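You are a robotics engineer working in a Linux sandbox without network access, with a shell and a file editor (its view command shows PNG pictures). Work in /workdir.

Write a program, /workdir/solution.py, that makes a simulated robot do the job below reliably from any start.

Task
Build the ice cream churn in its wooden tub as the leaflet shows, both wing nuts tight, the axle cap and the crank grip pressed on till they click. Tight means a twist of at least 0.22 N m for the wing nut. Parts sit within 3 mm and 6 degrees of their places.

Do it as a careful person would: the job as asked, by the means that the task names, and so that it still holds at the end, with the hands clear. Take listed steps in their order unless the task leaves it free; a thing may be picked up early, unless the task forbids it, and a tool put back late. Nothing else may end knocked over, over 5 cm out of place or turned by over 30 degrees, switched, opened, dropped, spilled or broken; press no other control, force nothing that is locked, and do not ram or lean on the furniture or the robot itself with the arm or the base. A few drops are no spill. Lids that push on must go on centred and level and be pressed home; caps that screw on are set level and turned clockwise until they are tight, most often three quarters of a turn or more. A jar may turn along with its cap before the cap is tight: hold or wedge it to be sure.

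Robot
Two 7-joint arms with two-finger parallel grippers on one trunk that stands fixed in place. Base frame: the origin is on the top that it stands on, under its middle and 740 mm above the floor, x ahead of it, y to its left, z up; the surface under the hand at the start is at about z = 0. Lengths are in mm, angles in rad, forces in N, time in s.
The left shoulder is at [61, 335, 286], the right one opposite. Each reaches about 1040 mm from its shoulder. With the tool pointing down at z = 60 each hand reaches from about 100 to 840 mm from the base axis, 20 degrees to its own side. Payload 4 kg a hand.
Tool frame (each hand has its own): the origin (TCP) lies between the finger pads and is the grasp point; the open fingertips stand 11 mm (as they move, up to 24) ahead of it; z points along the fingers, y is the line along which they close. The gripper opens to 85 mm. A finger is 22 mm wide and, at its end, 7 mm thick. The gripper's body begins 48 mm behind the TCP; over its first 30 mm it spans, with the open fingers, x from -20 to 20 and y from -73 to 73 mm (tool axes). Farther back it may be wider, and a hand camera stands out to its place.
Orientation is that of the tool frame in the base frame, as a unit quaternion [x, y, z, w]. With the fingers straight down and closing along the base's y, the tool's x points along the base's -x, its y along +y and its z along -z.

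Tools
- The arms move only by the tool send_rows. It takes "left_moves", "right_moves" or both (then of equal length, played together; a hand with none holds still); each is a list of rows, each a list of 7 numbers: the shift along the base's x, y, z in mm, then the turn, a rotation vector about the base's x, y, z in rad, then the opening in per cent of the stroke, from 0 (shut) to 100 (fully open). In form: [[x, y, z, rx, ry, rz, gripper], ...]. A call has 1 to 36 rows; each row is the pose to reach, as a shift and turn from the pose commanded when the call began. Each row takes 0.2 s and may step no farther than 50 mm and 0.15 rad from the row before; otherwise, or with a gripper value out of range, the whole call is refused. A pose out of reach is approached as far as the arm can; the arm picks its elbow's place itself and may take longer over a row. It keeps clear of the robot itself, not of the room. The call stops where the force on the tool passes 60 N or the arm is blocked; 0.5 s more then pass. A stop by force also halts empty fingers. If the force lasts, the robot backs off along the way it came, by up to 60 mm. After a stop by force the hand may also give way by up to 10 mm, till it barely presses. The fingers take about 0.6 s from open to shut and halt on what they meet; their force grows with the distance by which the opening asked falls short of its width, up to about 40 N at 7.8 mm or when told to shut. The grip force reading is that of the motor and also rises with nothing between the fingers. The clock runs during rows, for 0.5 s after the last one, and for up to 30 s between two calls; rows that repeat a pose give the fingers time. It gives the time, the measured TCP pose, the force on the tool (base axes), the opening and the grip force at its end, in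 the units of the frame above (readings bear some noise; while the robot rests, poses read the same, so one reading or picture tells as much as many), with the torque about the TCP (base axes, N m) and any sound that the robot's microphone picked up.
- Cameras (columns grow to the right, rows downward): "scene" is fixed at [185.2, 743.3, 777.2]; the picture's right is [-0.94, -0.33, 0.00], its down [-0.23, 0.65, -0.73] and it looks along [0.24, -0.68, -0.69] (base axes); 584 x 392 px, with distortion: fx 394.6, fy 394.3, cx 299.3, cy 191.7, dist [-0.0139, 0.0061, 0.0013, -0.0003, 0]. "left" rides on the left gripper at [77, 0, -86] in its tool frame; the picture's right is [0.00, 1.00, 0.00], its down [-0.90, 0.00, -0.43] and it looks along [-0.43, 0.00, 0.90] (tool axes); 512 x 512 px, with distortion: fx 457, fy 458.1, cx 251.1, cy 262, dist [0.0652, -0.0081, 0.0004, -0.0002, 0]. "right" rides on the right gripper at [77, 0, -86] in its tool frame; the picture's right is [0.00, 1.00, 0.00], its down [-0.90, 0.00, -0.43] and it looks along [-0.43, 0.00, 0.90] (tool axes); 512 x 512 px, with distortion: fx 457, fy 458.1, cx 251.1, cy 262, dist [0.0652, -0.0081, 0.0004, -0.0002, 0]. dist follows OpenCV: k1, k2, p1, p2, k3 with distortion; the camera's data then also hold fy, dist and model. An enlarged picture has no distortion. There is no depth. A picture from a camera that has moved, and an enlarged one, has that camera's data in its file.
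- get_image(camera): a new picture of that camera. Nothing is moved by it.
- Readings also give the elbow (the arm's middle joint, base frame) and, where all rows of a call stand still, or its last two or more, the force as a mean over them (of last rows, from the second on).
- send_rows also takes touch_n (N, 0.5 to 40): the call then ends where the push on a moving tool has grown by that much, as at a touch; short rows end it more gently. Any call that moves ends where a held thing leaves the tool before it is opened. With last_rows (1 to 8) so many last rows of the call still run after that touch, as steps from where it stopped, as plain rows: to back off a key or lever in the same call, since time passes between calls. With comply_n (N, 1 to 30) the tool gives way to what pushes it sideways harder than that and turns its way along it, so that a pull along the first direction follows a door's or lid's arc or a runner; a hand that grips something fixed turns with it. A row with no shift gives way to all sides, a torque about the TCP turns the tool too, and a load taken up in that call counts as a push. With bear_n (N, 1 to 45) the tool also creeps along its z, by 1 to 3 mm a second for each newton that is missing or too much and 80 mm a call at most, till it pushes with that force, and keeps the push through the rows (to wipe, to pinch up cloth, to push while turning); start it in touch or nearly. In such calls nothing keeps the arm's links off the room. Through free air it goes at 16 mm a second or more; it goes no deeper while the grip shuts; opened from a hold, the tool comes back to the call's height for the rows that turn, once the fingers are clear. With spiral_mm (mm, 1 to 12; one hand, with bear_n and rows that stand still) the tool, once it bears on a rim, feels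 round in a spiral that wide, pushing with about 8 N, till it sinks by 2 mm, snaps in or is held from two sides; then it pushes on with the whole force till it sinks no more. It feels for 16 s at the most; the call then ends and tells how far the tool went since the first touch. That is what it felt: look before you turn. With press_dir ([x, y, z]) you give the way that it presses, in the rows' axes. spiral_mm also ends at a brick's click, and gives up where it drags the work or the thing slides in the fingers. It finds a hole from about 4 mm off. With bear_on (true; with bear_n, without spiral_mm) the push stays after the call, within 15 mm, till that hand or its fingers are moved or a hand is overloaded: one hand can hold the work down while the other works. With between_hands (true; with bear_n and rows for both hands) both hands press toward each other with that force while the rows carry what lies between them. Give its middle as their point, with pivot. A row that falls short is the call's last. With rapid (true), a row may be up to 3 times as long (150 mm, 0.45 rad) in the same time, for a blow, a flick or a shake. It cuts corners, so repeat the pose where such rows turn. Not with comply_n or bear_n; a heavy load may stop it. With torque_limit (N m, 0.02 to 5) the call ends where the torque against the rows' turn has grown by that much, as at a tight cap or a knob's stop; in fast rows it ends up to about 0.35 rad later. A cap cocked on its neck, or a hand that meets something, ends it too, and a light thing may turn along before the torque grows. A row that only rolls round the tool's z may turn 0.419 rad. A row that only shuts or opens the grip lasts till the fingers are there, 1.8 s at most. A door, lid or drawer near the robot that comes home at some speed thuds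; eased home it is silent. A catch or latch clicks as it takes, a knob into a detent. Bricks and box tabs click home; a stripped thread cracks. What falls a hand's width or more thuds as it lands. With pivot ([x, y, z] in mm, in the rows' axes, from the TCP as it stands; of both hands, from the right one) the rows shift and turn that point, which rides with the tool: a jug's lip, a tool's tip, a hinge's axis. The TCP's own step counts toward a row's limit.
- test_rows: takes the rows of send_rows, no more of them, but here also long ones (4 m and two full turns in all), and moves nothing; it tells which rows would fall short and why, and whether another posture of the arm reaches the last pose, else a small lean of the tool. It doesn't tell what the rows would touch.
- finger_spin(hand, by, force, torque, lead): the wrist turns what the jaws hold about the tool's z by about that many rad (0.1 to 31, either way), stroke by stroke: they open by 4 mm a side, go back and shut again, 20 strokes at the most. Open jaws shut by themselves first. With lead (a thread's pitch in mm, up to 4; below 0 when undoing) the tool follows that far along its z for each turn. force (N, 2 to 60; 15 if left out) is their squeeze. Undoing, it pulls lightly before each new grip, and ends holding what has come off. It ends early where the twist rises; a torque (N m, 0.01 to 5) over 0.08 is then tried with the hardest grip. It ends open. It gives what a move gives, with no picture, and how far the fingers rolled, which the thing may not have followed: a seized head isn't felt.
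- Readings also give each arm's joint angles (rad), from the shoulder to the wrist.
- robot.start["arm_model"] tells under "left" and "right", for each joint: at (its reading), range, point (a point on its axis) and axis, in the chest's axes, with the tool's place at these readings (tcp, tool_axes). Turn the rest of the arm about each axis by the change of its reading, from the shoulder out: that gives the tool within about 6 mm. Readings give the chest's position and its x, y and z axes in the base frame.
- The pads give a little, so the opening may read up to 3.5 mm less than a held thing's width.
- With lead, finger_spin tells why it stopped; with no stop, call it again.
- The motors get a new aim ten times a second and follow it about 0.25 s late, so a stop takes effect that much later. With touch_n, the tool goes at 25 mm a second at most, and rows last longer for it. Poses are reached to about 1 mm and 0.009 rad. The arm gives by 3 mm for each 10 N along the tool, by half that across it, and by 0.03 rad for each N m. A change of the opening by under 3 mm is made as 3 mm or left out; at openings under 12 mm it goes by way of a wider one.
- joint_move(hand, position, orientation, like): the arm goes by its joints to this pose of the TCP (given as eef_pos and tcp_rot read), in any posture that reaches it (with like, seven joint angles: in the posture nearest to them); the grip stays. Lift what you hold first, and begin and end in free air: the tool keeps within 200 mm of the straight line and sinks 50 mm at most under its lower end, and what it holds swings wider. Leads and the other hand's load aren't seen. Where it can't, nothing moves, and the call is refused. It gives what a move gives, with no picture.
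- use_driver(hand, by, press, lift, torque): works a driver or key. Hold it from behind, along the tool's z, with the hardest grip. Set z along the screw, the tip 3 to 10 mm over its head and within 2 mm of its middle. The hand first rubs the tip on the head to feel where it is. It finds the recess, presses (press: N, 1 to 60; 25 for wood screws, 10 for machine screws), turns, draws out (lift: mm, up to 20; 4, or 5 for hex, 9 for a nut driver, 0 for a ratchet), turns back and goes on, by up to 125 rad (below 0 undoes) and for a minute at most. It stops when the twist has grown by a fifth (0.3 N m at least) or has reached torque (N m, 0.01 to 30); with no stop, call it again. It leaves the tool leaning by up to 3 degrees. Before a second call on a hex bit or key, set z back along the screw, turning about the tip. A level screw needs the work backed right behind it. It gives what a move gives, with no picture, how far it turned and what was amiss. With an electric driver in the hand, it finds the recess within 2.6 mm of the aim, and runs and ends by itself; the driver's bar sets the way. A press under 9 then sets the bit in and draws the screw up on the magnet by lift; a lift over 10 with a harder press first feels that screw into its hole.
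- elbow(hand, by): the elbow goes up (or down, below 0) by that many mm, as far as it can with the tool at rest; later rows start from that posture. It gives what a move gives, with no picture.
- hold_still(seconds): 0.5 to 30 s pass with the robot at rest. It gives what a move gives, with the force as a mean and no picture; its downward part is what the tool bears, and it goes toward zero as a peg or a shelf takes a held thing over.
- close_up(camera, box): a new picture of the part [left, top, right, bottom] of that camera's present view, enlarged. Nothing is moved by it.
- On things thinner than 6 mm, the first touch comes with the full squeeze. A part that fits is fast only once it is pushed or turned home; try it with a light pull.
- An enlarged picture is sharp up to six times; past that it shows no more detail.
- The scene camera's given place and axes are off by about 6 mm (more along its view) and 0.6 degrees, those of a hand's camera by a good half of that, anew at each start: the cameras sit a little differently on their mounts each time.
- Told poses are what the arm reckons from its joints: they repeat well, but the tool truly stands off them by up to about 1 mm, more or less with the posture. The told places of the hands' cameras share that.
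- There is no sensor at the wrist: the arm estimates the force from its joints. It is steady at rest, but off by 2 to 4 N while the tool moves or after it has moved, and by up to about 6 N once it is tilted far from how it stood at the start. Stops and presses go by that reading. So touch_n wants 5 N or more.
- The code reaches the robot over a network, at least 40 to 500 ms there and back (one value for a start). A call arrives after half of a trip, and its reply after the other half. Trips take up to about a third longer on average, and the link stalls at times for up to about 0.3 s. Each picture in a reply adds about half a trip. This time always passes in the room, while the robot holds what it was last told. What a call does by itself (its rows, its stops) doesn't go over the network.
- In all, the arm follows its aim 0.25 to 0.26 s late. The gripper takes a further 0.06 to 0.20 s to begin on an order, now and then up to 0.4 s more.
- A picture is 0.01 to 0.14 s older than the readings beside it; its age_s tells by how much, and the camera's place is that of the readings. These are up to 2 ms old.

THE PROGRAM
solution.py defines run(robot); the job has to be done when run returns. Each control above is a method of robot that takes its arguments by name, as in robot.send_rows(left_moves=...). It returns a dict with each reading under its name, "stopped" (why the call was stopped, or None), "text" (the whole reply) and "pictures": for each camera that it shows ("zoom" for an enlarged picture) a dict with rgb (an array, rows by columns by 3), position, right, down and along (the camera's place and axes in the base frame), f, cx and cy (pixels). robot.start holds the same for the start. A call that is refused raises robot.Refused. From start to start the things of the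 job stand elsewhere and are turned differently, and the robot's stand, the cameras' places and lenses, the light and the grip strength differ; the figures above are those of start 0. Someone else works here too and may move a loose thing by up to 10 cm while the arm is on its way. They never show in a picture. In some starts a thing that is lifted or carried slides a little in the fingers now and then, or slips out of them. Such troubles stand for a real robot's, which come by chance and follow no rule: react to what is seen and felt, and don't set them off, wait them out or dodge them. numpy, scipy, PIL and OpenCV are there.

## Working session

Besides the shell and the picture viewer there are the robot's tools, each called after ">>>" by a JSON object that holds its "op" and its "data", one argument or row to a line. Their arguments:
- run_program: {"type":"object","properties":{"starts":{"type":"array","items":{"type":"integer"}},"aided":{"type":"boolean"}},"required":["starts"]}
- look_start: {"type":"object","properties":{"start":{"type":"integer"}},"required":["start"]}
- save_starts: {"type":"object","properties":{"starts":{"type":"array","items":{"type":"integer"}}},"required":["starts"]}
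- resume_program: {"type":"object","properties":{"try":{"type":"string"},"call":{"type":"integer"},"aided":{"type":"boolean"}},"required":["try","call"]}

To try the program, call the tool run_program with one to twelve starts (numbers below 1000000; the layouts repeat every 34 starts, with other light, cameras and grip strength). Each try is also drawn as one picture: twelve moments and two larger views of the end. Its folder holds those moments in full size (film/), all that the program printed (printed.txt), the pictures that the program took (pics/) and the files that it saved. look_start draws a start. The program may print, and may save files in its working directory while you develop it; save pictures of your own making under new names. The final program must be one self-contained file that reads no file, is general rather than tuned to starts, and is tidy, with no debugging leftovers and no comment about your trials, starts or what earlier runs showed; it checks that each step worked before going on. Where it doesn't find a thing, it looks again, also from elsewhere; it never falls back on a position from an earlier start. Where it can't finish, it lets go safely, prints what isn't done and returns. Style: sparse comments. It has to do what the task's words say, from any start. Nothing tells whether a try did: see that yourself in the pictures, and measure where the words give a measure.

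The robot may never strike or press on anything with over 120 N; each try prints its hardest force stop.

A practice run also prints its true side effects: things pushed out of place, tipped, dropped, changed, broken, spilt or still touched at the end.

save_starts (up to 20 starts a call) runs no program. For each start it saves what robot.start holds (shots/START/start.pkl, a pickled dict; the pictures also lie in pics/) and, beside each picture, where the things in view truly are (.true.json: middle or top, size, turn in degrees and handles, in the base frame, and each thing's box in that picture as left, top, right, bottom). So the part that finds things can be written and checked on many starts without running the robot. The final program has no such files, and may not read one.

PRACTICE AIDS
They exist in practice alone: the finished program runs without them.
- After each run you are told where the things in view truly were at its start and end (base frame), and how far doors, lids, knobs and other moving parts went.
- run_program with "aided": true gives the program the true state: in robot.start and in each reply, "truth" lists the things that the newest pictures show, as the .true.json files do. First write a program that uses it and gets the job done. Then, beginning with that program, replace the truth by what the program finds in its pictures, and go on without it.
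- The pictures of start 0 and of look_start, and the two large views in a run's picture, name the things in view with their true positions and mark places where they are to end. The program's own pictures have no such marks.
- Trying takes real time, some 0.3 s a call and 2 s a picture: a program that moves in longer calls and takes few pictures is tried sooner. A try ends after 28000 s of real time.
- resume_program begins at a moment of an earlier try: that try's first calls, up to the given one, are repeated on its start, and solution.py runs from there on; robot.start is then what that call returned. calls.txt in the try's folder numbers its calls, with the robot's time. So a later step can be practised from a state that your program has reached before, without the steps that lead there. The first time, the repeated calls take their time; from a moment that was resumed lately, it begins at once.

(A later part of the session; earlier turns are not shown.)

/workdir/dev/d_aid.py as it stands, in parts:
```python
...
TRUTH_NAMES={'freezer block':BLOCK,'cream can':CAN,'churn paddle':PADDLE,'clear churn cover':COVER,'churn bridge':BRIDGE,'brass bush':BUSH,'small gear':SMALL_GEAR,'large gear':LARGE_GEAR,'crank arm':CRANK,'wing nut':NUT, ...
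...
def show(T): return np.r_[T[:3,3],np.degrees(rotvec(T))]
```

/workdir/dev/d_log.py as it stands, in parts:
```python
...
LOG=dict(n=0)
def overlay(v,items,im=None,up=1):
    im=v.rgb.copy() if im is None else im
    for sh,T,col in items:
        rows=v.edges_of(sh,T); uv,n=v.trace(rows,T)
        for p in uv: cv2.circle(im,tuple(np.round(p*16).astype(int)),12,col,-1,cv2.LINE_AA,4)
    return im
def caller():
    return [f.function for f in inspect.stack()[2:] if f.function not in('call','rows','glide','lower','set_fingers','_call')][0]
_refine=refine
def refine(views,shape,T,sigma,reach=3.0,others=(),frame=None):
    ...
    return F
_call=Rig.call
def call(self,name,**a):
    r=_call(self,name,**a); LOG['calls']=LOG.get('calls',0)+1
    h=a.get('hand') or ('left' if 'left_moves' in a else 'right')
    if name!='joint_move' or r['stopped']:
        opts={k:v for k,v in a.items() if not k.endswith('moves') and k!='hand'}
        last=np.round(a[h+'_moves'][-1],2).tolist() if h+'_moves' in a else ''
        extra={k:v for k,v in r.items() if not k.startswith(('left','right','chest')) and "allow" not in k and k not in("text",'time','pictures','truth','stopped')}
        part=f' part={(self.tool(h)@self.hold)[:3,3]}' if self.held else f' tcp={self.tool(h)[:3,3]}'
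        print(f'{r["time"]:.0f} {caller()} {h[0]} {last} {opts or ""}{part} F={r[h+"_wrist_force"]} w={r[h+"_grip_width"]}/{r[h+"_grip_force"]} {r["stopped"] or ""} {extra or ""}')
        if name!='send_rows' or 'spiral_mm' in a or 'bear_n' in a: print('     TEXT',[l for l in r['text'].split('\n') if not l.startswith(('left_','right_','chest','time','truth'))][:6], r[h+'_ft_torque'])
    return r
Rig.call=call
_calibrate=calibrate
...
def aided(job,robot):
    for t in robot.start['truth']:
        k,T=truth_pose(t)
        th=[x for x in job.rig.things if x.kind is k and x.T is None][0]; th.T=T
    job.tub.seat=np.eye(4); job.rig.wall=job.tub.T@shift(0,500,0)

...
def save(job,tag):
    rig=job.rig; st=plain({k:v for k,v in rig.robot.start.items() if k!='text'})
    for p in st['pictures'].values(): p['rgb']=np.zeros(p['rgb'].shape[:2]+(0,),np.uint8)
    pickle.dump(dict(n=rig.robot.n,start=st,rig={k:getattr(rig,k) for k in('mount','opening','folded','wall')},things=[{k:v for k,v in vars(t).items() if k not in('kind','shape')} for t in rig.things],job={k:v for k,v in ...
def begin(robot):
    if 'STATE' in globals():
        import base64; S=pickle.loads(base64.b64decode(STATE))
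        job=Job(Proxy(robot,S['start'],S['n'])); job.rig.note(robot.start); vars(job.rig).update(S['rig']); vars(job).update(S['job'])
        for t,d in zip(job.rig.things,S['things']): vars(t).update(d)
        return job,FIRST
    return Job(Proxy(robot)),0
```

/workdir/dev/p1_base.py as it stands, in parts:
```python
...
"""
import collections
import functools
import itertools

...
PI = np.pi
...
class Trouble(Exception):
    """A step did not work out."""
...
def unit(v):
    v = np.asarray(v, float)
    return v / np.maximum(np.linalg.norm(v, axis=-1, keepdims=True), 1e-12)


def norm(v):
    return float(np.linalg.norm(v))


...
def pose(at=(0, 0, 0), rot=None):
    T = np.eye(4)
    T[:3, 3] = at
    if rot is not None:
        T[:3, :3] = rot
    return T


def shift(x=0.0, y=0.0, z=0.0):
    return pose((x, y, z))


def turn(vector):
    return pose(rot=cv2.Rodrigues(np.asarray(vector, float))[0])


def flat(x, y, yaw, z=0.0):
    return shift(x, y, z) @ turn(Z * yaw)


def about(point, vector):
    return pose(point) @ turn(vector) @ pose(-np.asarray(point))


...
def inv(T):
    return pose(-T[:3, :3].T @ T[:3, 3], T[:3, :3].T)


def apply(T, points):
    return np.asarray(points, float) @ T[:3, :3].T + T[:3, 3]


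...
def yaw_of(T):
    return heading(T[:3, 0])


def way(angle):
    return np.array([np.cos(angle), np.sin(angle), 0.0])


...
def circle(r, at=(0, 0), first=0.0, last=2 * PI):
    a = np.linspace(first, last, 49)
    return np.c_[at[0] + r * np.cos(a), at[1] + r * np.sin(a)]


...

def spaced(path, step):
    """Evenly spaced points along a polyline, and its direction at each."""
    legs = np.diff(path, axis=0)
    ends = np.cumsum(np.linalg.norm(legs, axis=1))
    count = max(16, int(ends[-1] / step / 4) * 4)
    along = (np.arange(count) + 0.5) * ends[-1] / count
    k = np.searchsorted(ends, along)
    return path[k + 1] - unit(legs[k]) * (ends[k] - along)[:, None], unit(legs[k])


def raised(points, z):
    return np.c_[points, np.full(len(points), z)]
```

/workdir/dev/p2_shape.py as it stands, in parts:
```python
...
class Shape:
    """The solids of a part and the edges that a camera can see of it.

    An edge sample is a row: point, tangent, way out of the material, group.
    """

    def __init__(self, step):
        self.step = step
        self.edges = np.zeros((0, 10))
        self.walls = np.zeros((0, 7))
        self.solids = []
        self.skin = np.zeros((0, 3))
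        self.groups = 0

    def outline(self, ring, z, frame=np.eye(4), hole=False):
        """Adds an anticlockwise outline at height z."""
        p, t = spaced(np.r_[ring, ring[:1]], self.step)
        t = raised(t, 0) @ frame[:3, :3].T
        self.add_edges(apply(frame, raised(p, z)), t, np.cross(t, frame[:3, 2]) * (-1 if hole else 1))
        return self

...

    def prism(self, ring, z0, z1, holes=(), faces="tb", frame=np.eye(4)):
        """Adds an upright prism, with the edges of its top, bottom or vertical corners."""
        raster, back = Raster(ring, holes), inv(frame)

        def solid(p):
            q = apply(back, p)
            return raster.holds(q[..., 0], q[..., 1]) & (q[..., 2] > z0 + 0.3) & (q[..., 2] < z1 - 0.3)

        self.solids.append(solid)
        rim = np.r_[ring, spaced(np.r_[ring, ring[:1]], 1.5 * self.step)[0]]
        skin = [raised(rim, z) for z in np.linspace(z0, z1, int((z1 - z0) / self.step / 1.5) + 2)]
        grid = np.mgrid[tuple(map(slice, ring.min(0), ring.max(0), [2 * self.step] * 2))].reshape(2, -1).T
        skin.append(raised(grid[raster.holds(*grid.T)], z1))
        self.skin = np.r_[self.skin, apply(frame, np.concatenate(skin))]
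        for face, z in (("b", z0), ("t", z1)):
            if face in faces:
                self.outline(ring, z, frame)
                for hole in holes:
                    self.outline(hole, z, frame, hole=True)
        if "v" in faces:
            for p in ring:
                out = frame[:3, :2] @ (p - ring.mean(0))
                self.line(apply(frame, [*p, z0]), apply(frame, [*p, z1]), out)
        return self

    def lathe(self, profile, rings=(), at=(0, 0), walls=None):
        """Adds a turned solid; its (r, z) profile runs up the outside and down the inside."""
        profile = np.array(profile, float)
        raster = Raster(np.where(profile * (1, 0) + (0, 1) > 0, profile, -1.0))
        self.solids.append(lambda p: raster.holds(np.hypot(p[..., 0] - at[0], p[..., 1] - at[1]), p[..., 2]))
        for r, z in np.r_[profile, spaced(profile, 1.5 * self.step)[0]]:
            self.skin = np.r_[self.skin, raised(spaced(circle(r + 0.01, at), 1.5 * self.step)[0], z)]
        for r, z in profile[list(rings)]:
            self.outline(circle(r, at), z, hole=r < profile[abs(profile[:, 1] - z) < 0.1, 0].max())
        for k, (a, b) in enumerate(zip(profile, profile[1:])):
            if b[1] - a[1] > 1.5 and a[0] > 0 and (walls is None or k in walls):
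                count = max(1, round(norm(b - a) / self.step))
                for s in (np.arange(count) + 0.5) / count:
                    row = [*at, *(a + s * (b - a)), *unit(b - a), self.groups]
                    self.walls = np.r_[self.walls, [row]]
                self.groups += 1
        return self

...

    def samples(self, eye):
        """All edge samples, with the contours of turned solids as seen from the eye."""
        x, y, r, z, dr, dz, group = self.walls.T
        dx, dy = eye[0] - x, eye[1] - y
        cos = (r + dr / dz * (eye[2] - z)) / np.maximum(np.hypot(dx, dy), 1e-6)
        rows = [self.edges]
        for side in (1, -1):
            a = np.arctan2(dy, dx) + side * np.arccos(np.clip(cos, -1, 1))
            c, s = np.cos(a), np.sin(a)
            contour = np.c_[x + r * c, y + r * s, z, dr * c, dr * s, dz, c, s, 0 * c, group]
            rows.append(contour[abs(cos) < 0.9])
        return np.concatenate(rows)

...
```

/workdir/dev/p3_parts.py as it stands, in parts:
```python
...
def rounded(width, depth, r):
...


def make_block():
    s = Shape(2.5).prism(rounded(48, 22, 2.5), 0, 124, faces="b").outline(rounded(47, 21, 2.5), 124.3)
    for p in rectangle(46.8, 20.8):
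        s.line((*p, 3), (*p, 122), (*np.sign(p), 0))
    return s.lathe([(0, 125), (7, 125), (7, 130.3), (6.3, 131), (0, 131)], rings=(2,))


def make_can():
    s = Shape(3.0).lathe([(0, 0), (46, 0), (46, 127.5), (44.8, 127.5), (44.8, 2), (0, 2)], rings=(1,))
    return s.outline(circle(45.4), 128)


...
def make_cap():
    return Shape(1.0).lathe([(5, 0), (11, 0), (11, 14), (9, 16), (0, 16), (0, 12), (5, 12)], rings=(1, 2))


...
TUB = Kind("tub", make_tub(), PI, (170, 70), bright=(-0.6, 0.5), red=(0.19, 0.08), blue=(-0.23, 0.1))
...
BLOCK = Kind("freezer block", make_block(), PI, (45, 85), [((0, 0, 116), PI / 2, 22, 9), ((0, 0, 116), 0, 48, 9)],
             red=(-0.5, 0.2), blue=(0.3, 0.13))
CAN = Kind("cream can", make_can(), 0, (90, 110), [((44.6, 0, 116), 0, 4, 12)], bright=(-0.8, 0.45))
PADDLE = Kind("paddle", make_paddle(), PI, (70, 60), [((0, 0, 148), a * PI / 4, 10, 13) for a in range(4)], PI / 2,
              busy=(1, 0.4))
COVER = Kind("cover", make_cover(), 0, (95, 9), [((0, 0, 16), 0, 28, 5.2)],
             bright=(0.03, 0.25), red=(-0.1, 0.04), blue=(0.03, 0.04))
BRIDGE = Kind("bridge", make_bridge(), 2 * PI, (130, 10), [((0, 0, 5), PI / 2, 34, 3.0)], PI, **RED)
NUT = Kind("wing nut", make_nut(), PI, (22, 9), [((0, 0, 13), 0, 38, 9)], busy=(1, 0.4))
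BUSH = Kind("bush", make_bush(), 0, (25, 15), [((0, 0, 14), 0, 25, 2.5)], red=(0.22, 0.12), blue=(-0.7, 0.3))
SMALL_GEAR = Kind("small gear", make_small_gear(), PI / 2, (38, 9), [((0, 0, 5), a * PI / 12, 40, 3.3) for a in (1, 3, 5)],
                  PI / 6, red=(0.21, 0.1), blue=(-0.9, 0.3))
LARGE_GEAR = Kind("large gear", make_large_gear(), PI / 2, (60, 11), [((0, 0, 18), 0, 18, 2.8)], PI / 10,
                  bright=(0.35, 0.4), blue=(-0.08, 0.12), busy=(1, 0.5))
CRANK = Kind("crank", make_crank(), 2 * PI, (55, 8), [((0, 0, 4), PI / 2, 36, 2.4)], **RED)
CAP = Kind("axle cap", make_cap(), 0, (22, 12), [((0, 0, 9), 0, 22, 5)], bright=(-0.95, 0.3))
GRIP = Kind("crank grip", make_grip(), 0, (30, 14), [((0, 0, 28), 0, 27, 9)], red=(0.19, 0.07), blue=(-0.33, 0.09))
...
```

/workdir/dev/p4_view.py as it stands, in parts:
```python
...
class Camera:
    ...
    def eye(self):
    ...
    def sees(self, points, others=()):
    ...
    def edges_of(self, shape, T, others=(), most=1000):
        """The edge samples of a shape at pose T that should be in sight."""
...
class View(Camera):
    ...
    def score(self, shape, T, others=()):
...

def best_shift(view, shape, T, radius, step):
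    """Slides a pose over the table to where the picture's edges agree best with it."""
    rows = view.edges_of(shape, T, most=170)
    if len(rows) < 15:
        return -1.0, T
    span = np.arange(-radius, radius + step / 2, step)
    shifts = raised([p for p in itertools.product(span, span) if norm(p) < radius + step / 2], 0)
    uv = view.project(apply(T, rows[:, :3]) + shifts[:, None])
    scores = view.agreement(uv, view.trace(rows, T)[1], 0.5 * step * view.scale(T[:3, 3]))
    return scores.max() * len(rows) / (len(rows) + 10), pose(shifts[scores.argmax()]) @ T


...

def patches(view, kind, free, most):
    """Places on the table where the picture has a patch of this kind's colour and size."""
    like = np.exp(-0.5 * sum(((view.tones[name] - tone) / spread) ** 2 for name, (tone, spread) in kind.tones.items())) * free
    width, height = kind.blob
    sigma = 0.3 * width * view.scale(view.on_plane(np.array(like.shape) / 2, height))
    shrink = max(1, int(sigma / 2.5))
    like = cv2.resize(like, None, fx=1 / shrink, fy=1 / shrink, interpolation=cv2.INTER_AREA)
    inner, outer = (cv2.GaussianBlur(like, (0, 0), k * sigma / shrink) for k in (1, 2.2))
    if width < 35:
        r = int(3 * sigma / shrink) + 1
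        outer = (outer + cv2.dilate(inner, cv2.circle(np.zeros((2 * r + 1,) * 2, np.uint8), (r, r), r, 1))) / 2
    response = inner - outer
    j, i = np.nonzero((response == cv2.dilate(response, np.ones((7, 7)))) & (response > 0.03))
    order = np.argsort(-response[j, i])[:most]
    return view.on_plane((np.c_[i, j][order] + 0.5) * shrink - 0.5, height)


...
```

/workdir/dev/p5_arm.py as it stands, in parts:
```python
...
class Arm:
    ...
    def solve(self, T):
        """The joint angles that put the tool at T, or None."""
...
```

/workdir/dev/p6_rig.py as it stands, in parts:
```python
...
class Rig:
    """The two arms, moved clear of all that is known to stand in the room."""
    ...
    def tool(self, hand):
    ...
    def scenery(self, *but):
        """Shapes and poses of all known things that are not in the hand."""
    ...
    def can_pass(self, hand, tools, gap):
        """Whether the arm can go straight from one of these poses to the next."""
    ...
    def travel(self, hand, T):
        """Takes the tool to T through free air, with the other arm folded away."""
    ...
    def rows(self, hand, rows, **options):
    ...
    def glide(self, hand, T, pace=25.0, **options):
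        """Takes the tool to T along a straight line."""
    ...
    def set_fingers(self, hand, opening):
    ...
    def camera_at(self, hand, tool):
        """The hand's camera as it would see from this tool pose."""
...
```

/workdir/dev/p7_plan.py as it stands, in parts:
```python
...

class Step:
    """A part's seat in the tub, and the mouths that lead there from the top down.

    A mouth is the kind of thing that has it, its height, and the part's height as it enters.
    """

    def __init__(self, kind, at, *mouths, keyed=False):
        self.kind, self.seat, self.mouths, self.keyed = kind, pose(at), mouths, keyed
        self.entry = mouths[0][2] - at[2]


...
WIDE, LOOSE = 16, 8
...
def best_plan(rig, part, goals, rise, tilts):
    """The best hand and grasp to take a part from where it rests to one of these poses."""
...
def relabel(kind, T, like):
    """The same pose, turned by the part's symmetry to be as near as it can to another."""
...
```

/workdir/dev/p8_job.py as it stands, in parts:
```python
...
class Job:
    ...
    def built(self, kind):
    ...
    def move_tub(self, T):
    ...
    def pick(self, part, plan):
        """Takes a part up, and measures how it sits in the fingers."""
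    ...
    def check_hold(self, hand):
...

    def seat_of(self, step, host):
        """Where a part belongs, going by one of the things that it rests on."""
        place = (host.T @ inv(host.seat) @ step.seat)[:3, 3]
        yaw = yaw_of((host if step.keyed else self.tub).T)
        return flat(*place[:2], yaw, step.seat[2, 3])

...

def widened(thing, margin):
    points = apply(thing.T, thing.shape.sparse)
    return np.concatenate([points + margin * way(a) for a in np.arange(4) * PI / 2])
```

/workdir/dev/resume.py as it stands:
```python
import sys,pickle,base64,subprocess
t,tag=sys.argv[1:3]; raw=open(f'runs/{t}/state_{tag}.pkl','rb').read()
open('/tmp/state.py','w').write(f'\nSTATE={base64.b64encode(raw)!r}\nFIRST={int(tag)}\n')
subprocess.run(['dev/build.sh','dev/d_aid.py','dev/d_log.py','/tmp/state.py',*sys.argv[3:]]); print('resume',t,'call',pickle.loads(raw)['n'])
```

View /tmp/m.png

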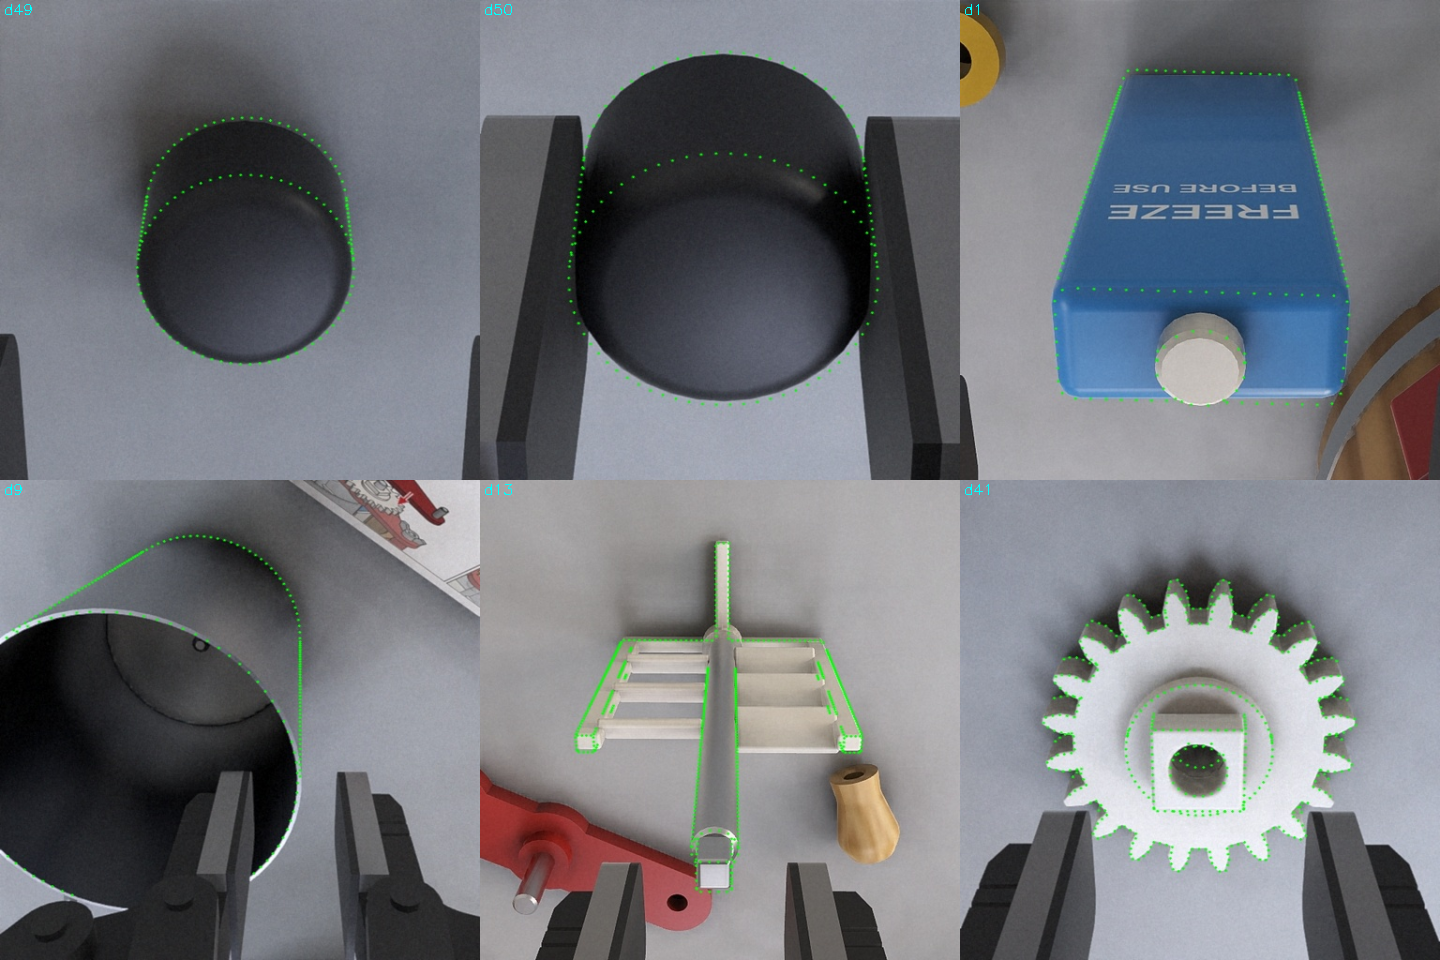

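```bash
cd /workdir; python3 - <<'E'
s=open('dev/p2_shape.py').read()
s=s.replace("An edge sample is a row: point, tangent, way out of the material, group.","An edge sample is a row: a point, the tangent there, and for a rounded edge the way\n    out of the material, as such an edge shows only on the far side.")
s=s.replace("np.zeros((0, 10))","np.zeros((0, 9))").replace("np.zeros((0, 7))","np.zeros((0, 6))").replace("        self.groups = 0\n","")
a=s.index("    def outline("); b=s.index("    def prism(")
s=s[:a]+'''    def outline(self, ring, z, frame=np.eye(4), rounded=False):
        """Adds an anticlockwise outline at height z."""
        p, t = spaced(np.r_[ring, ring[:1]], self.step)
        t = raised(t, 0) @ frame[:3, :3].T
        self.edges = np.r_[self.edges, np.c_[apply(frame, raised(p, z)), t, np.cross(t, frame[:3, 2]) * rounded]]
        return self

    def line(self, a, b):
        a, b = np.array(a, float), np.array(b, float)
        count = max(2, int(norm(b - a) / self.step))
        p = a + np.outer((np.arange(count) + 0.5) / count, b - a)
        self.edges = np.r_[self.edges, np.c_[p, np.tile(unit(b - a), (count, 1)), 0 * p]]
        return self

'''+s[b:]
s=s.replace('''                self.outline(ring, z, frame)
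                for hole in holes:
                    self.outline(hole, z, frame, hole=True)
''','''                for edge in (ring, *holes):
                    self.outline(edge, z, frame)
''').replace('''                out = frame[:3, :2] @ (p - ring.mean(0))
                self.line(apply(frame, [*p, z0]), apply(frame, [*p, z1]), out)''','''                self.line(apply(frame, [*p, z0]), apply(frame, [*p, z1]))''')
s=s.replace("self.outline(circle(r, at), z, hole=r < profile[abs(profile[:, 1] - z) < 0.1, 0].max())","self.outline(circle(r, at), z)")
s=s.replace('''                    row = [*at, *(a + s * (b - a)), *unit(b - a), self.groups]
                    self.walls = np.r_[self.walls, [row]]
                self.groups += 1
''','''                    self.walls = np.r_[self.walls, [[*at, *(a + s * (b - a)), *unit(b - a)]]]
''')
s=s.replace("x, y, r, z, dr, dz, group = self.walls.T","x, y, r, z, dr, dz = self.walls.T").replace("rows = [self.edges]","rows = [self.edges[((eye - self.edges[:, :3]) * self.edges[:, 6:]).sum(1) <= 0, :6]]")
s=s.replace("dr * c, dr * s, dz, c, s, 0 * c, group]","dr * c, dr * s, dz]")
s=s.replace('''    def samples(self, eye):''','''    def near(self, point, radius):
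        """The same solids, with only the edges round a point."""
        piece = copy.copy(self)
        piece.edges = self.edges[np.linalg.norm(self.edges[:, :3] - point, axis=1) < radius]
        x, y, r, z = self.walls.T[:4]
        piece.walls = self.walls[np.hypot(np.hypot(x - point[0], y - point[1]) + r, z - point[2]) < radius]
        return piece

    def samples(self, eye):''')
open('dev/p2_shape.py','w').write(s)
s=open('dev/p1_base.py').read()
s=s.replace("import collections\n","import collections\nimport copy\n").replace("\n\n\n\ndef spaced","\n\n\ndef spaced")
open('dev/p1_base.py','w').write(s)

s=open('dev/p3_parts.py').read()
s=s.replace('.outline(rounded(47, 21, 2.5), 124.3)','.outline(rounded(47.4, 21.4, 2.5), 123.3, rounded=True)').replace("s.line((*p, 3), (*p, 122), (*np.sign(p), 0))","s.line((*p, 3), (*p, 122))")
s=s.replace('''    s = Shape(3.0).lathe([(0, 0), (46, 0), (46, 127.5), (44.8, 127.5), (44.8, 2), (0, 2)], rings=(1,))
    return s.outline(circle(45.4), 128)''','''    return Shape(3.0).lathe([(0, 0), (46, 0), (46, 128), (44.6, 128), (44.6, 2), (0, 2)], rings=(1, 2, 3))''')
s=s.replace('''    return Shape(1.0).lathe([(5, 0), (11, 0), (11, 14), (9, 16), (0, 16), (0, 12), (5, 12)], rings=(1, 2))''','''    s = Shape(1.0).lathe([(5, 0), (11, 0), (11, 12), (9, 15), (0, 16), (0, 12), (5, 12)], rings=(1,), walls=(1,))
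    return s.outline(circle(10.8), 13, rounded=True)''')
open('dev/p3_parts.py','w').write(s)

s=open('dev/p4_view.py').read()
s=s.replace('''def patches(''','''def pinpoint(view, shape, T, point, yaws, others):
    """The score and pose of a small feature that lies within a few mm of where it is expected."""
    poses = [about(point, Z * yaw) @ T for yaw in yaws]
    T = max((best_shift(view, shape, T, 4.0, 0.3, others) for T in poses), key=lambda found: found[0])[1]
    T = refine([view], shape, T, (1, 1, 0, 0, 0, 0.05 * (len(yaws) > 1)), 0.6, others, pose(point))
    return view.score(shape, T, others), T


def patches(''').replace('''def best_shift(view, shape, T, radius, step):''','''def best_shift(view, shape, T, radius, step, others=()):''').replace("rows = view.edges_of(shape, T, most=170)","rows = view.edges_of(shape, T, others, most=170)")
open('dev/p4_view.py','w').write(s)

s=open('dev/p7_plan.py').read()
a=s.index("class Step:"); b=s.index("Plan = ")
s=s[:a]+'''# A part goes down to its seat in the tub through one or two mouths. A mouth belongs to a host, lies at
# some height and is entered when the part is at another; size is how much of the host to look at there.
Step = collections.namedtuple("Step", "kind at mouths")
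Mouth = collections.namedtuple("Mouth", "host height entry size play keyed", defaults=[False])
SHAFT, AXLE, STUD = Mouth(PADDLE, 188, 188, 13, 0.6), Mouth(BRIDGE, 211, 211, 10, 0.8), Mouth(TUB, 180, 183, 8, 0.8)
POCKET, TEETH = Mouth(TUB, 75, 75, 0, 1.5), Mouth(BRIDGE, 188, 188, 0, 0)
STEPS = (
    Step(BLOCK, (0, 66, 12), [POCKET]),
    Step(BLOCK, (0, -66, 12), [POCKET]),
    Step(CAN, (0, 0, 12), [Mouth(TUB, 22, 22, 0, 1.2)]),
    Step(PADDLE, (0, 0, 16.5), [Mouth(CAN, 140, 140, 50, 3), Mouth(CAN, 22, 23, 0, 1.0)]),
    Step(COVER, (0, 0, 134), [SHAFT._replace(entry=182, play=1.2), Mouth(CAN, 140, 140, 50, 1.0)]),
    Step(BRIDGE, (0, 0, 160), [Mouth(TUB, 188, 188, 0, 2), Mouth(TUB, 180, 180, 0, 0.8)]),
    Step(NUT, (112, 0, 170), [STUD]),
    Step(NUT, (-112, 0, 170), [STUD]),
    Step(BUSH, (0, 0, 160), [SHAFT, Mouth(BRIDGE, 170, 170, 10, 0.7)]),
    Step(SMALL_GEAR, (0, 0, 178), [SHAFT._replace(keyed=True)]),
    Step(LARGE_GEAR, (48, 0, 178), [AXLE, TEETH]),
    Step(CRANK, (48, 0, 192), [AXLE._replace(size=0), Mouth(LARGE_GEAR, 200, 200, 16, 0.7, True)]),
    Step(CAP, (48, 0, 200), [AXLE]),
    Step(GRIP, (110, 0, 200), [Mouth(CRANK, 222, 222, 10, 0.7)]),
)
'''+s[b:]
open('dev/p7_plan.py','w').write(s)

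s=open('dev/p8_job.py').read()
a=s.index("    def seat_of("); b=s.index("def widened(")
s=s[:a]+'''    def seat_by(self, step, mouth):
        """Where a part belongs, going by one of its mouths."""
        host = self.built(mouth.host)
        x, y, _ = apply(host.T @ inv(host.seat), step.at)
        keys = [self.built(m.host) for m in step.mouths if m.keyed]
        return flat(x, y, yaw_of((keys + [self.tub])[0].T), step.at[2])

    def feature(self, step, mouth):
        """The host of a mouth, the mouth's middle, and the piece of the host that shows where it is."""
        host = self.built(mouth.host)
        middle = apply(inv(host.seat), (*step.at[:2], mouth.height))
        return host, apply(host.T, middle), host.shape.near(middle, mouth.size or 90)

    def aim(self, hand, step, spin):
        """Brings the held part over its seat, and measures on the way where the mouths are."""
        rig, part = self.rig, self.rig.held
        host, _, piece = self.feature(step, next((m for m in step.mouths if m.size), step.mouths[0]))
        points = apply(host.T, piece.edges[::len(piece.edges) // 40 + 1, :3])
        first = step.mouths[0]
        best = -np.inf, None, None
        for rise, x, y in itertools.product((12, 30, 55, 85, 120, 150), (55, 30, 0, -40), (0, 45, -45)):
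            lift = shift(z=first.entry - step.at[2] + rise)
            over = lift @ self.seat_by(step, first) @ spin @ inv(rig.hold)
            look = over @ shift(-x, y)
            merit = -0.002 * (rise + abs(x - 55) + abs(y))
            if merit + 1 > best[0]:
                merit += rig.camera_at(hand, look).sees(points, [(part.shape, look @ rig.hold), *rig.scenery(host)]).mean()
                if merit > best[0] and rig.can_pass(hand, [look, over], 6):
                    best = merit, look, lift
        _, look, lift = best
        if look is None:
            raise Trouble("there is no room over the seat")
        rig.travel(hand, look)
        load = (part.shape, rig.tool(hand) @ rig.hold)
        self.move_tub(refine([rig.view(hand)], TUB.shape, self.tub.T, (5, 5, 0, 0, 0, 0.03), 6.0, [load, *rig.scenery(self.tub)]))
        for mouth in step.mouths:
            if mouth.size:
                host, middle, piece = self.feature(step, mouth)
                view = rig.view(hand, middle + (mouth.size + 5) * np.r_[np.eye(3), -np.eye(3)])
                yaws = np.linspace(-0.8, 0.7, 16) if mouth.keyed or mouth.host is PADDLE else [0]
                score, host.T = pinpoint(view, piece, host.T, middle, yaws, [load, *rig.scenery(host)])
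        rig.glide(hand, lift @ self.seat_by(step, first) @ spin @ inv(rig.hold))

    def lower(self, hand, T, pace):
        """Lowers the held part to T unless it meets something, and tells how far above T it is."""
        rig = self.rig
        rig.glide(hand, T @ inv(rig.hold), pace=pace, touch_n=7)
        return (rig.tool(hand) @ rig.hold)[2, 3] - T[2, 3]

    def enter(self, hand, step, mouth, spin):
        """Lowers the held part into a mouth; where it meets the rim, it tries again a little aside."""
        rig = self.rig
        seat = self.seat_by(step, mouth) @ spin
        at = lambda z: shift(z=z - step.at[2]) @ seat
        if (rig.tool(hand) @ rig.hold)[2, 3] > mouth.entry + 7:
            self.lower(hand, at(mouth.entry + 5), 5)
        if mouth.play:
            asides = [pose(mouth.play * r * way(yaw_of(rig.tool(hand)) + a)) for r, a in PECKS]
        else:
            asides = [about(seat[:3, 3], Z * a) for a in (0, 0.04, -0.04, 0.08, -0.08, 0.12, -0.12, 0.16)]
        for aside in asides:
            rig.glide(hand, aside @ at(mouth.entry + 2) @ inv(rig.hold), pace=1.5)
            if self.lower(hand, aside @ at(mouth.entry - 4.5), 1.5) < 2:
                return
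        raise Trouble("it does not go in")

    def insert(self, hand, step, spin):
        rig = self.rig
        self.aim(hand, step, spin)
        self.check_hold(hand)
        for mouth in step.mouths:
            self.enter(hand, step, mouth, spin)
        if step.kind is NUT:
            return self.screw(hand, step)
        here = rig.tool(hand) @ rig.hold
        self.lower(hand, shift(z=step.at[2] - 1.5 - here[2, 3]) @ here, 3)
        if step.kind in (CAP, GRIP):
            self.press(hand, step)

    def press(self, hand, step):
        rig = self.rig
        for force in (15, 25, 35, 45):
            rig.rows(hand, np.zeros((6, 6)), bear_n=force)

    def screw(self, hand, step):
        rig, nut = self.rig, self.rig.held
        here = rig.tool(hand) @ rig.hold
        self.lower(hand, shift(z=-3) @ here, 1)
        for stroke in range(24):
            rig.rows(hand, np.linspace(0, (0, 0, -0.625, 0, 0, -PI), 13)[1:], torque_limit=0.3)
            if rig.now["stopped"]:
                break
            rig.set_fingers(hand, 48)
            rig.rows(hand, np.linspace(0, (0, 0, 0, 0, 0, PI), 9)[1:])
            view = rig.view(hand, apply(rig.tool(hand) @ rig.hold, nut.shape.sparse))
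            T = refine([view], nut.shape, rig.tool(hand) @ rig.hold, (1, 1, 1, 0.03, 0.03, 0.1), 2.5)
            rig.set_fingers(hand, 0)
        for k in range(8):
            rig.rows(hand, [(0, 0, 0, 0, 0, -0.04)] * 3)

    def release(self, hand, width):
        rig, part = self.rig, self.rig.held
        part.T = rig.tool(hand) @ rig.hold
        rig.held = None
        rig.set_fingers(hand, width + LOOSE)
        rig.glide(hand, rig.tool(hand) @ shift(z=-24), pace=10)

    def do(self, step):
        rig = self.rig
        part = next(t for t in rig.things if t.kind is step.kind and t.seat is None)
        seat = self.tub.T @ pose(step.at)
        plan = best_plan(rig, part, [seat @ S for S in step.kind.turns], step.mouths[0].entry - step.at[2] + 12, (0, 0.06, 0.15))
        self.pick(part, plan)
        spin = inv(seat) @ plan.goal
        if step.kind is NUT:
            spin = min((turn(Z * a) for a in np.arange(0, 2 * PI, 0.1)), key=lambda S: self.stroke_strain(plan.hand, seat @ S))
        self.insert(plan.hand, step, spin)
        self.release(plan.hand, plan.width)
        part.seat = pose(step.at)
        part.T = relabel(part.kind, flat(*part.T[:2, 3], yaw_of(part.T), step.at[2]), self.tub.T)

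    def stroke_strain(self, hand, T):
        """How far from its middle the wrist gets in a clockwise half turn of the held part from T."""
        ends = [self.rig.arms[hand].solve(T @ turn(Z * a) @ inv(self.rig.hold)) for a in (0, -PI / 2, -PI)]
        return np.inf if any(q is None for q in ends) else max(abs(q[6]) for q in ends)


PECKS = [(0, 0), (0, 0)] + [(1, k * PI / 2) for k in (0, 2, 1, 3)] + [(1.7, k * PI / 4) for k in (1, 5, 3, 7, 0, 4, 2, 6)]


'''+s[b:]
open('dev/p8_job.py','w').write(s)

s=open('dev/d_log.py').read()
a=s.index("_refine=refine"); b=s.index("_call=Rig.call")
s=s[:a]+'''def name_of(shape): return [k.name for k in TRUTH_NAMES.values() if k.shape.solids is shape.solids][0].replace(' ','')
def record(who,views,shape,T,F,others,frame):
    fr=pose(T[:3,3]) if frame is None else frame
    d=inv(fr)@F@inv(T)@fr; LOG['n']+=1
    v=views[-1]; name=name_of(shape)
    print(f'   [{LOG["n"]}] {who} {name} d={show(d)} sc={v.score(shape,T,others):.2f}>{v.score(shape,F,others):.2f}/{len(v.edges_of(shape,F,others))} at {show(F)}')
    cv2.imwrite(f'dbg{LOG["n"]:03d}_{who}_{name}.jpg',overlay(v,[(shape,F,(0,255,0))],others)[...,::-1])
    pickle.dump(dict(who=who,views=[dict(rgb=v.rgb,f=v.f,centre=v.centre,T=v.T,fingers=[b[1] for b in v.blockers]) for v in views],T=T,F=F,name=name,frame=frame,others=[(name_of(s),P) for s,P in others]),open(f'dbg{LOG["n"]:03d}.pkl','wb'))
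_refine=refine
def refine(views,shape,T,sigma,reach=3.0,others=(),frame=None):
    F=_refine(views,shape,T,sigma,reach,others,frame)
    who=inspect.stack()[1].function
    if who not in ('search','locate','pinpoint','<listcomp>','<genexpr>'): record(who,views,shape,T,F,others,frame)
    return F
_pinpoint=pinpoint
def pinpoint(view,shape,T,point,yaws,others):
    s,F=_pinpoint(view,shape,T,point,yaws,others); record('pinpoint',[view],shape,T,F,others,pose(point)); return s,F
'''+s[b:]
s=s.replace("def overlay(v,items,im=None,up=1):","def overlay(v,items,others=(),im=None):").replace("rows=v.edges_of(sh,T);","rows=v.edges_of(sh,T,others);")
a=s.index("        extra={"); b=s.index("    return r\nRig.call")
s=s[:a]+'''        extra={k:v for k,v in r.items() if not k.startswith(('left','right','chest','stopped')) and k not in('text','time','pictures','truth')}
        part=f' part={(self.tool(h)@self.hold)[:3,3].round(1)}' if self.held else f' tcp={self.tool(h)[:3,3]}'
        tq=f' M={r[h+"_ft_torque"]} q={np.round(r[h+"_joint angles"],1)[[2,6]]}' if caller()=='screw' else ''
        print(f'{r["time"]:.0f} {caller()} {h[0]} {last} {opts or ""}{part} F={r[h+"_wrist_force"]} w={r[h+"_grip_width"]}/{r[h+"_grip_force"]}{tq} {(r["stopped"] or "").split(";")[0]} {extra or ""}')
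'''+s[b:]
s=s.replace("np.round(a[h+'_moves'][-1],2).tolist()","np.round(a[h+'_moves'][-1],1)[[0,1,2,5]].tolist()")
open('dev/d_log.py','w').write(s)
E
cat > dev/pr.sh <<'E'
#!/bin/bash
# usage: pr.sh TRY FROM TO  (step numbers)
sed -n "/^== $2 /,/^== $3 /p" /workdir/runs/$1/printed.txt | sed -e 's/the force on the tool changed by as much as was asked/TOUCH/' -e "s/{'touch_n': [0-9]*}/t/" -e 's/-0\.0,/0,/g; s/\b0\.0,/0,/g; s/  */ /g; s/\[ /[/g; s/, /,/g' | cut -c1-${4:-200}
E
cat > dev/e1.py <<'E'
def run(robot):
    job,first=begin(robot)
    if not first: aided(job,robot)
    try:
        for k,step in enumerate(STEPS[:13]):
            if k>=first: save(job,k); print('==',k,step.kind.name); job.do(step)
    except Exception: print(traceback.format_exc())
E
python3 dev/resume.py 012_start0 6 dev/e1.py
```

```text
1363 solution.py
resume 012_start0 call 139
```

>>> {"op": "resume_program", "data": {
  "try": "012_start0",
  "call": 139,
  "aided": true
}}

```text
start 0: the program ran to its end; ended at 750 s after 267 calls; force stops 0; side effects: ic crank is still touched; picture: runs/014_start0/film.png
truly, at the start (base frame, mm): freezer block middle [344.0, 179.0, 66.0], turned -44.0 degrees; freezer block middle [521.0, 70.0, 66.0], turned 139.0 degrees; cream can middle [574.0, 232.0, 64.0], turned 108.0 degrees; churn paddle middle [353.0, -324.0, 86.0], turned 41.0 degrees; clear churn cover middle [497.0, 381.0, 11.0], turned -126.0 degrees; churn bridge middle [397.0, -189.0, 26.0], turned -164.0 degrees; brass bush middle [310.0, 238.0, 9.0], turned 68.0 degrees; small gear middle [160.0, 89.0, 5.0], turned -150.0 degrees; large gear middle [124.0, -125.0, 11.0], turned 83.0 degrees; crank arm middle [670.0, -255.0, 15.0], turned -89.0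 degrees; wing nut middle [412.0, 230.0, 9.0], turned -136.0 degrees; wing nut middle [551.0, -16.0, 9.0], turned 139.0 degrees; axle cap middle [165.0, -213.0, 8.0], turned -150.0 degrees; wooden crank grip middle [259.0, -310.0, 12.0], turned -33.0 degrees; churn tub middle [345.0, 0.0, 90.0], turned -90.0 degrees; leaflet middle [749.0, 36.0, 133.0], turned -90.0 degrees
truly, at the end (base frame, mm): freezer block middle [412.0, 0.0, 78.0], turned -90.0 degrees; freezer block middle [280.0, -1.0, 78.0], turned 90.0 degrees; cream can middle [345.0, -1.0, 76.0], turned 104.0 degrees; clear churn cover middle [345.0, 0.0, 145.0], turned 165.0 degrees; churn bridge middle [345.0, 1.0, 186.0], turned -90.0 degrees; small gear middle [344.0, 0.0, 183.0], turned 178.0 degrees; large gear middle [344.0, -47.0, 189.0], turned 91.0 degrees; crank arm middle [345.0, -73.0, 207.0], turned -89.0 degrees; wing nut middle [345.0, -112.0, 184.0], turned -33.0 degrees; wing nut middle [345.0, 112.0, 180.0], turned -48.0 degrees; axle cap middle [345.0, -48.0, 209.0], turned -103.0 degrees; wooden crank grip middle [255.0, -316.0, 12.0], turned -111.0 degrees; churn tub middle [345.0, 0.0, 90.0], turned -90.0 degrees; leaflet middle [749.0, 36.0, 133.0], turned -90.0 degrees
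0.8, -1.1, 2.4] w=36.0/40.0  
700 release r [0.0, 0.0, 0.0, 0.0]  tcp=[345.2 -48.4 215.5] F=[1.2, -1.0, -0.2] w=44.4/0.0  
702 release r [0.1, -0.3, 24.0, 0.0]  tcp=[345.1 -49.5 239.5] F=[1.0, -0.6, -0.7] w=44.4/0.0  
== 12 axle cap
722 pick l [19.5, 4.8, -75.2, 0.0]  tcp=[ 165.5 -213.6   63.5] F=[0.9, 0.4, -0.9] w=38.0/0.1  
   [45] pick axlecap d=[-0.12 -0.09 -0.64 -0.   -0.   -0.14] sc=0.61>0.75/92 at [ 165.13 -213.59   -0.64   -0.     -0.    -75.14]
725 pick l [-0.4, 0.0, -35.1, -0.0] {'touch_n': 12} tcp=[ 165.1 -213.3   27.9] F=[-0.7, -0.3, 0.0] w=37.6/0.1  
726 pick l [0.0, 0.0, 0.0, 0.0]  tcp=[ 165.1 -213.3   27.8] F=[-0.4, -0.3, 0.3] w=21.6/39.5  
728 pick l [0.0, 0.0, 35.0, 0.0]  part=[ 165.1 -213.2   35.7] F=[0.2, -2.7, -0.9] w=21.6/39.3  
   [46] check_hold axlecap d=[ 0.1   0.02  0.26 -0.01 -0.02 -0.02] sc=0.37>0.54/92 at [ 165.36 -213.28   35.44    0.05   -0.28  -75.56]
   [47] aim tub d=[-0.84 -0.02  0.   -0.    0.    0.11] sc=0.66>0.78/68 at [345.2   -0.18   0.    -0.    -0.   -92.62]
   [48] pinpoint bridge d=[-0.87  0.73 -0.    0.   -0.   -0.  ] sc=0.23>0.53/32 at [346.93   0.54 160.    -0.    -0.   -92.84]
732 aim l [28.0, 46.9, -0.5, -0.0]  part=[344.9 -47.1 222.4] F=[0.4, -2.5, -1.1] w=21.6/39.7  
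   [49] check_hold axlecap d=[ 0.05  0.   -0.   -0.01 -0.04  0.  ] sc=0.55>0.56/92 at [344.98 -47.   222.45  -0.04  -0.16 -32.72]
734 enter l [-0.4, -0.4, -6.4, 0.0] {'touch_n': 7} part=[343.4 -47.8 216.1] F=[0.9, 0.0, -0.7] w=21.6/39.8  
735 enter l [1.0, 0.5, -3.1, 0.0]  part=[345.4 -47.6 212.9] F=[0.7, -0.4, 0.5] w=21.6/40.4  
737 enter l [-0.9, 0.2, -6.4, 0.0] {'touch_n': 7} part=[344.4 -47.4 206.6] F=[1.6, -0.8, 0.6] w=21.6/39.8  
738 insert l [0.0, 0.0, -8.1, 0.0] {'touch_n': 7} part=[344.5 -47.7 201.5] F=[1.3, -0.9, 1.2] w=21.6/40.2 stopped in row 3 (left hand): the force on the tool changed by as much as was asked 
740 press l [0.0, 0.0, 0.0, 0.0] {'bear_n': 15} part=[344.5 -47.8 201.2] F=[-0.8, 1.2, 16.0] w=21.6/39.9  
742 press l [0.0, 0.0, 0.0, 0.0] {'bear_n': 25} part=[344.3 -47.7 200.2] F=[-2.5, 5.0, 25.1] w=21.6/40.0  {'heard': 'snap'}
744 press l [0.0, 0.0, 0.0, 0.0] {'bear_n': 35} part=[344.6 -48.1 195.9] F=[-5.4, 6.7, 35.5] w=21.6/39.7  
746 press l [0.0, 0.0, 0.0, 0.0] {'bear_n': 45} part=[344.7 -48.3 195.9] F=[-6.9, 9.0, 44.3] w=21.6/40.1  
748 release l [0.0, 0.0, 0.0, 0.0]  tcp=[344.4 -47.7 224.1] F=[1.2, -1.5, -1.4] w=30.0/0.0  
750 release l [-0.1, 0.3, 24.0, 0.0]  tcp=[343.8 -46.8 223.7] F=[1.0, -0.3, 0.9] w=30.0/0.1
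```

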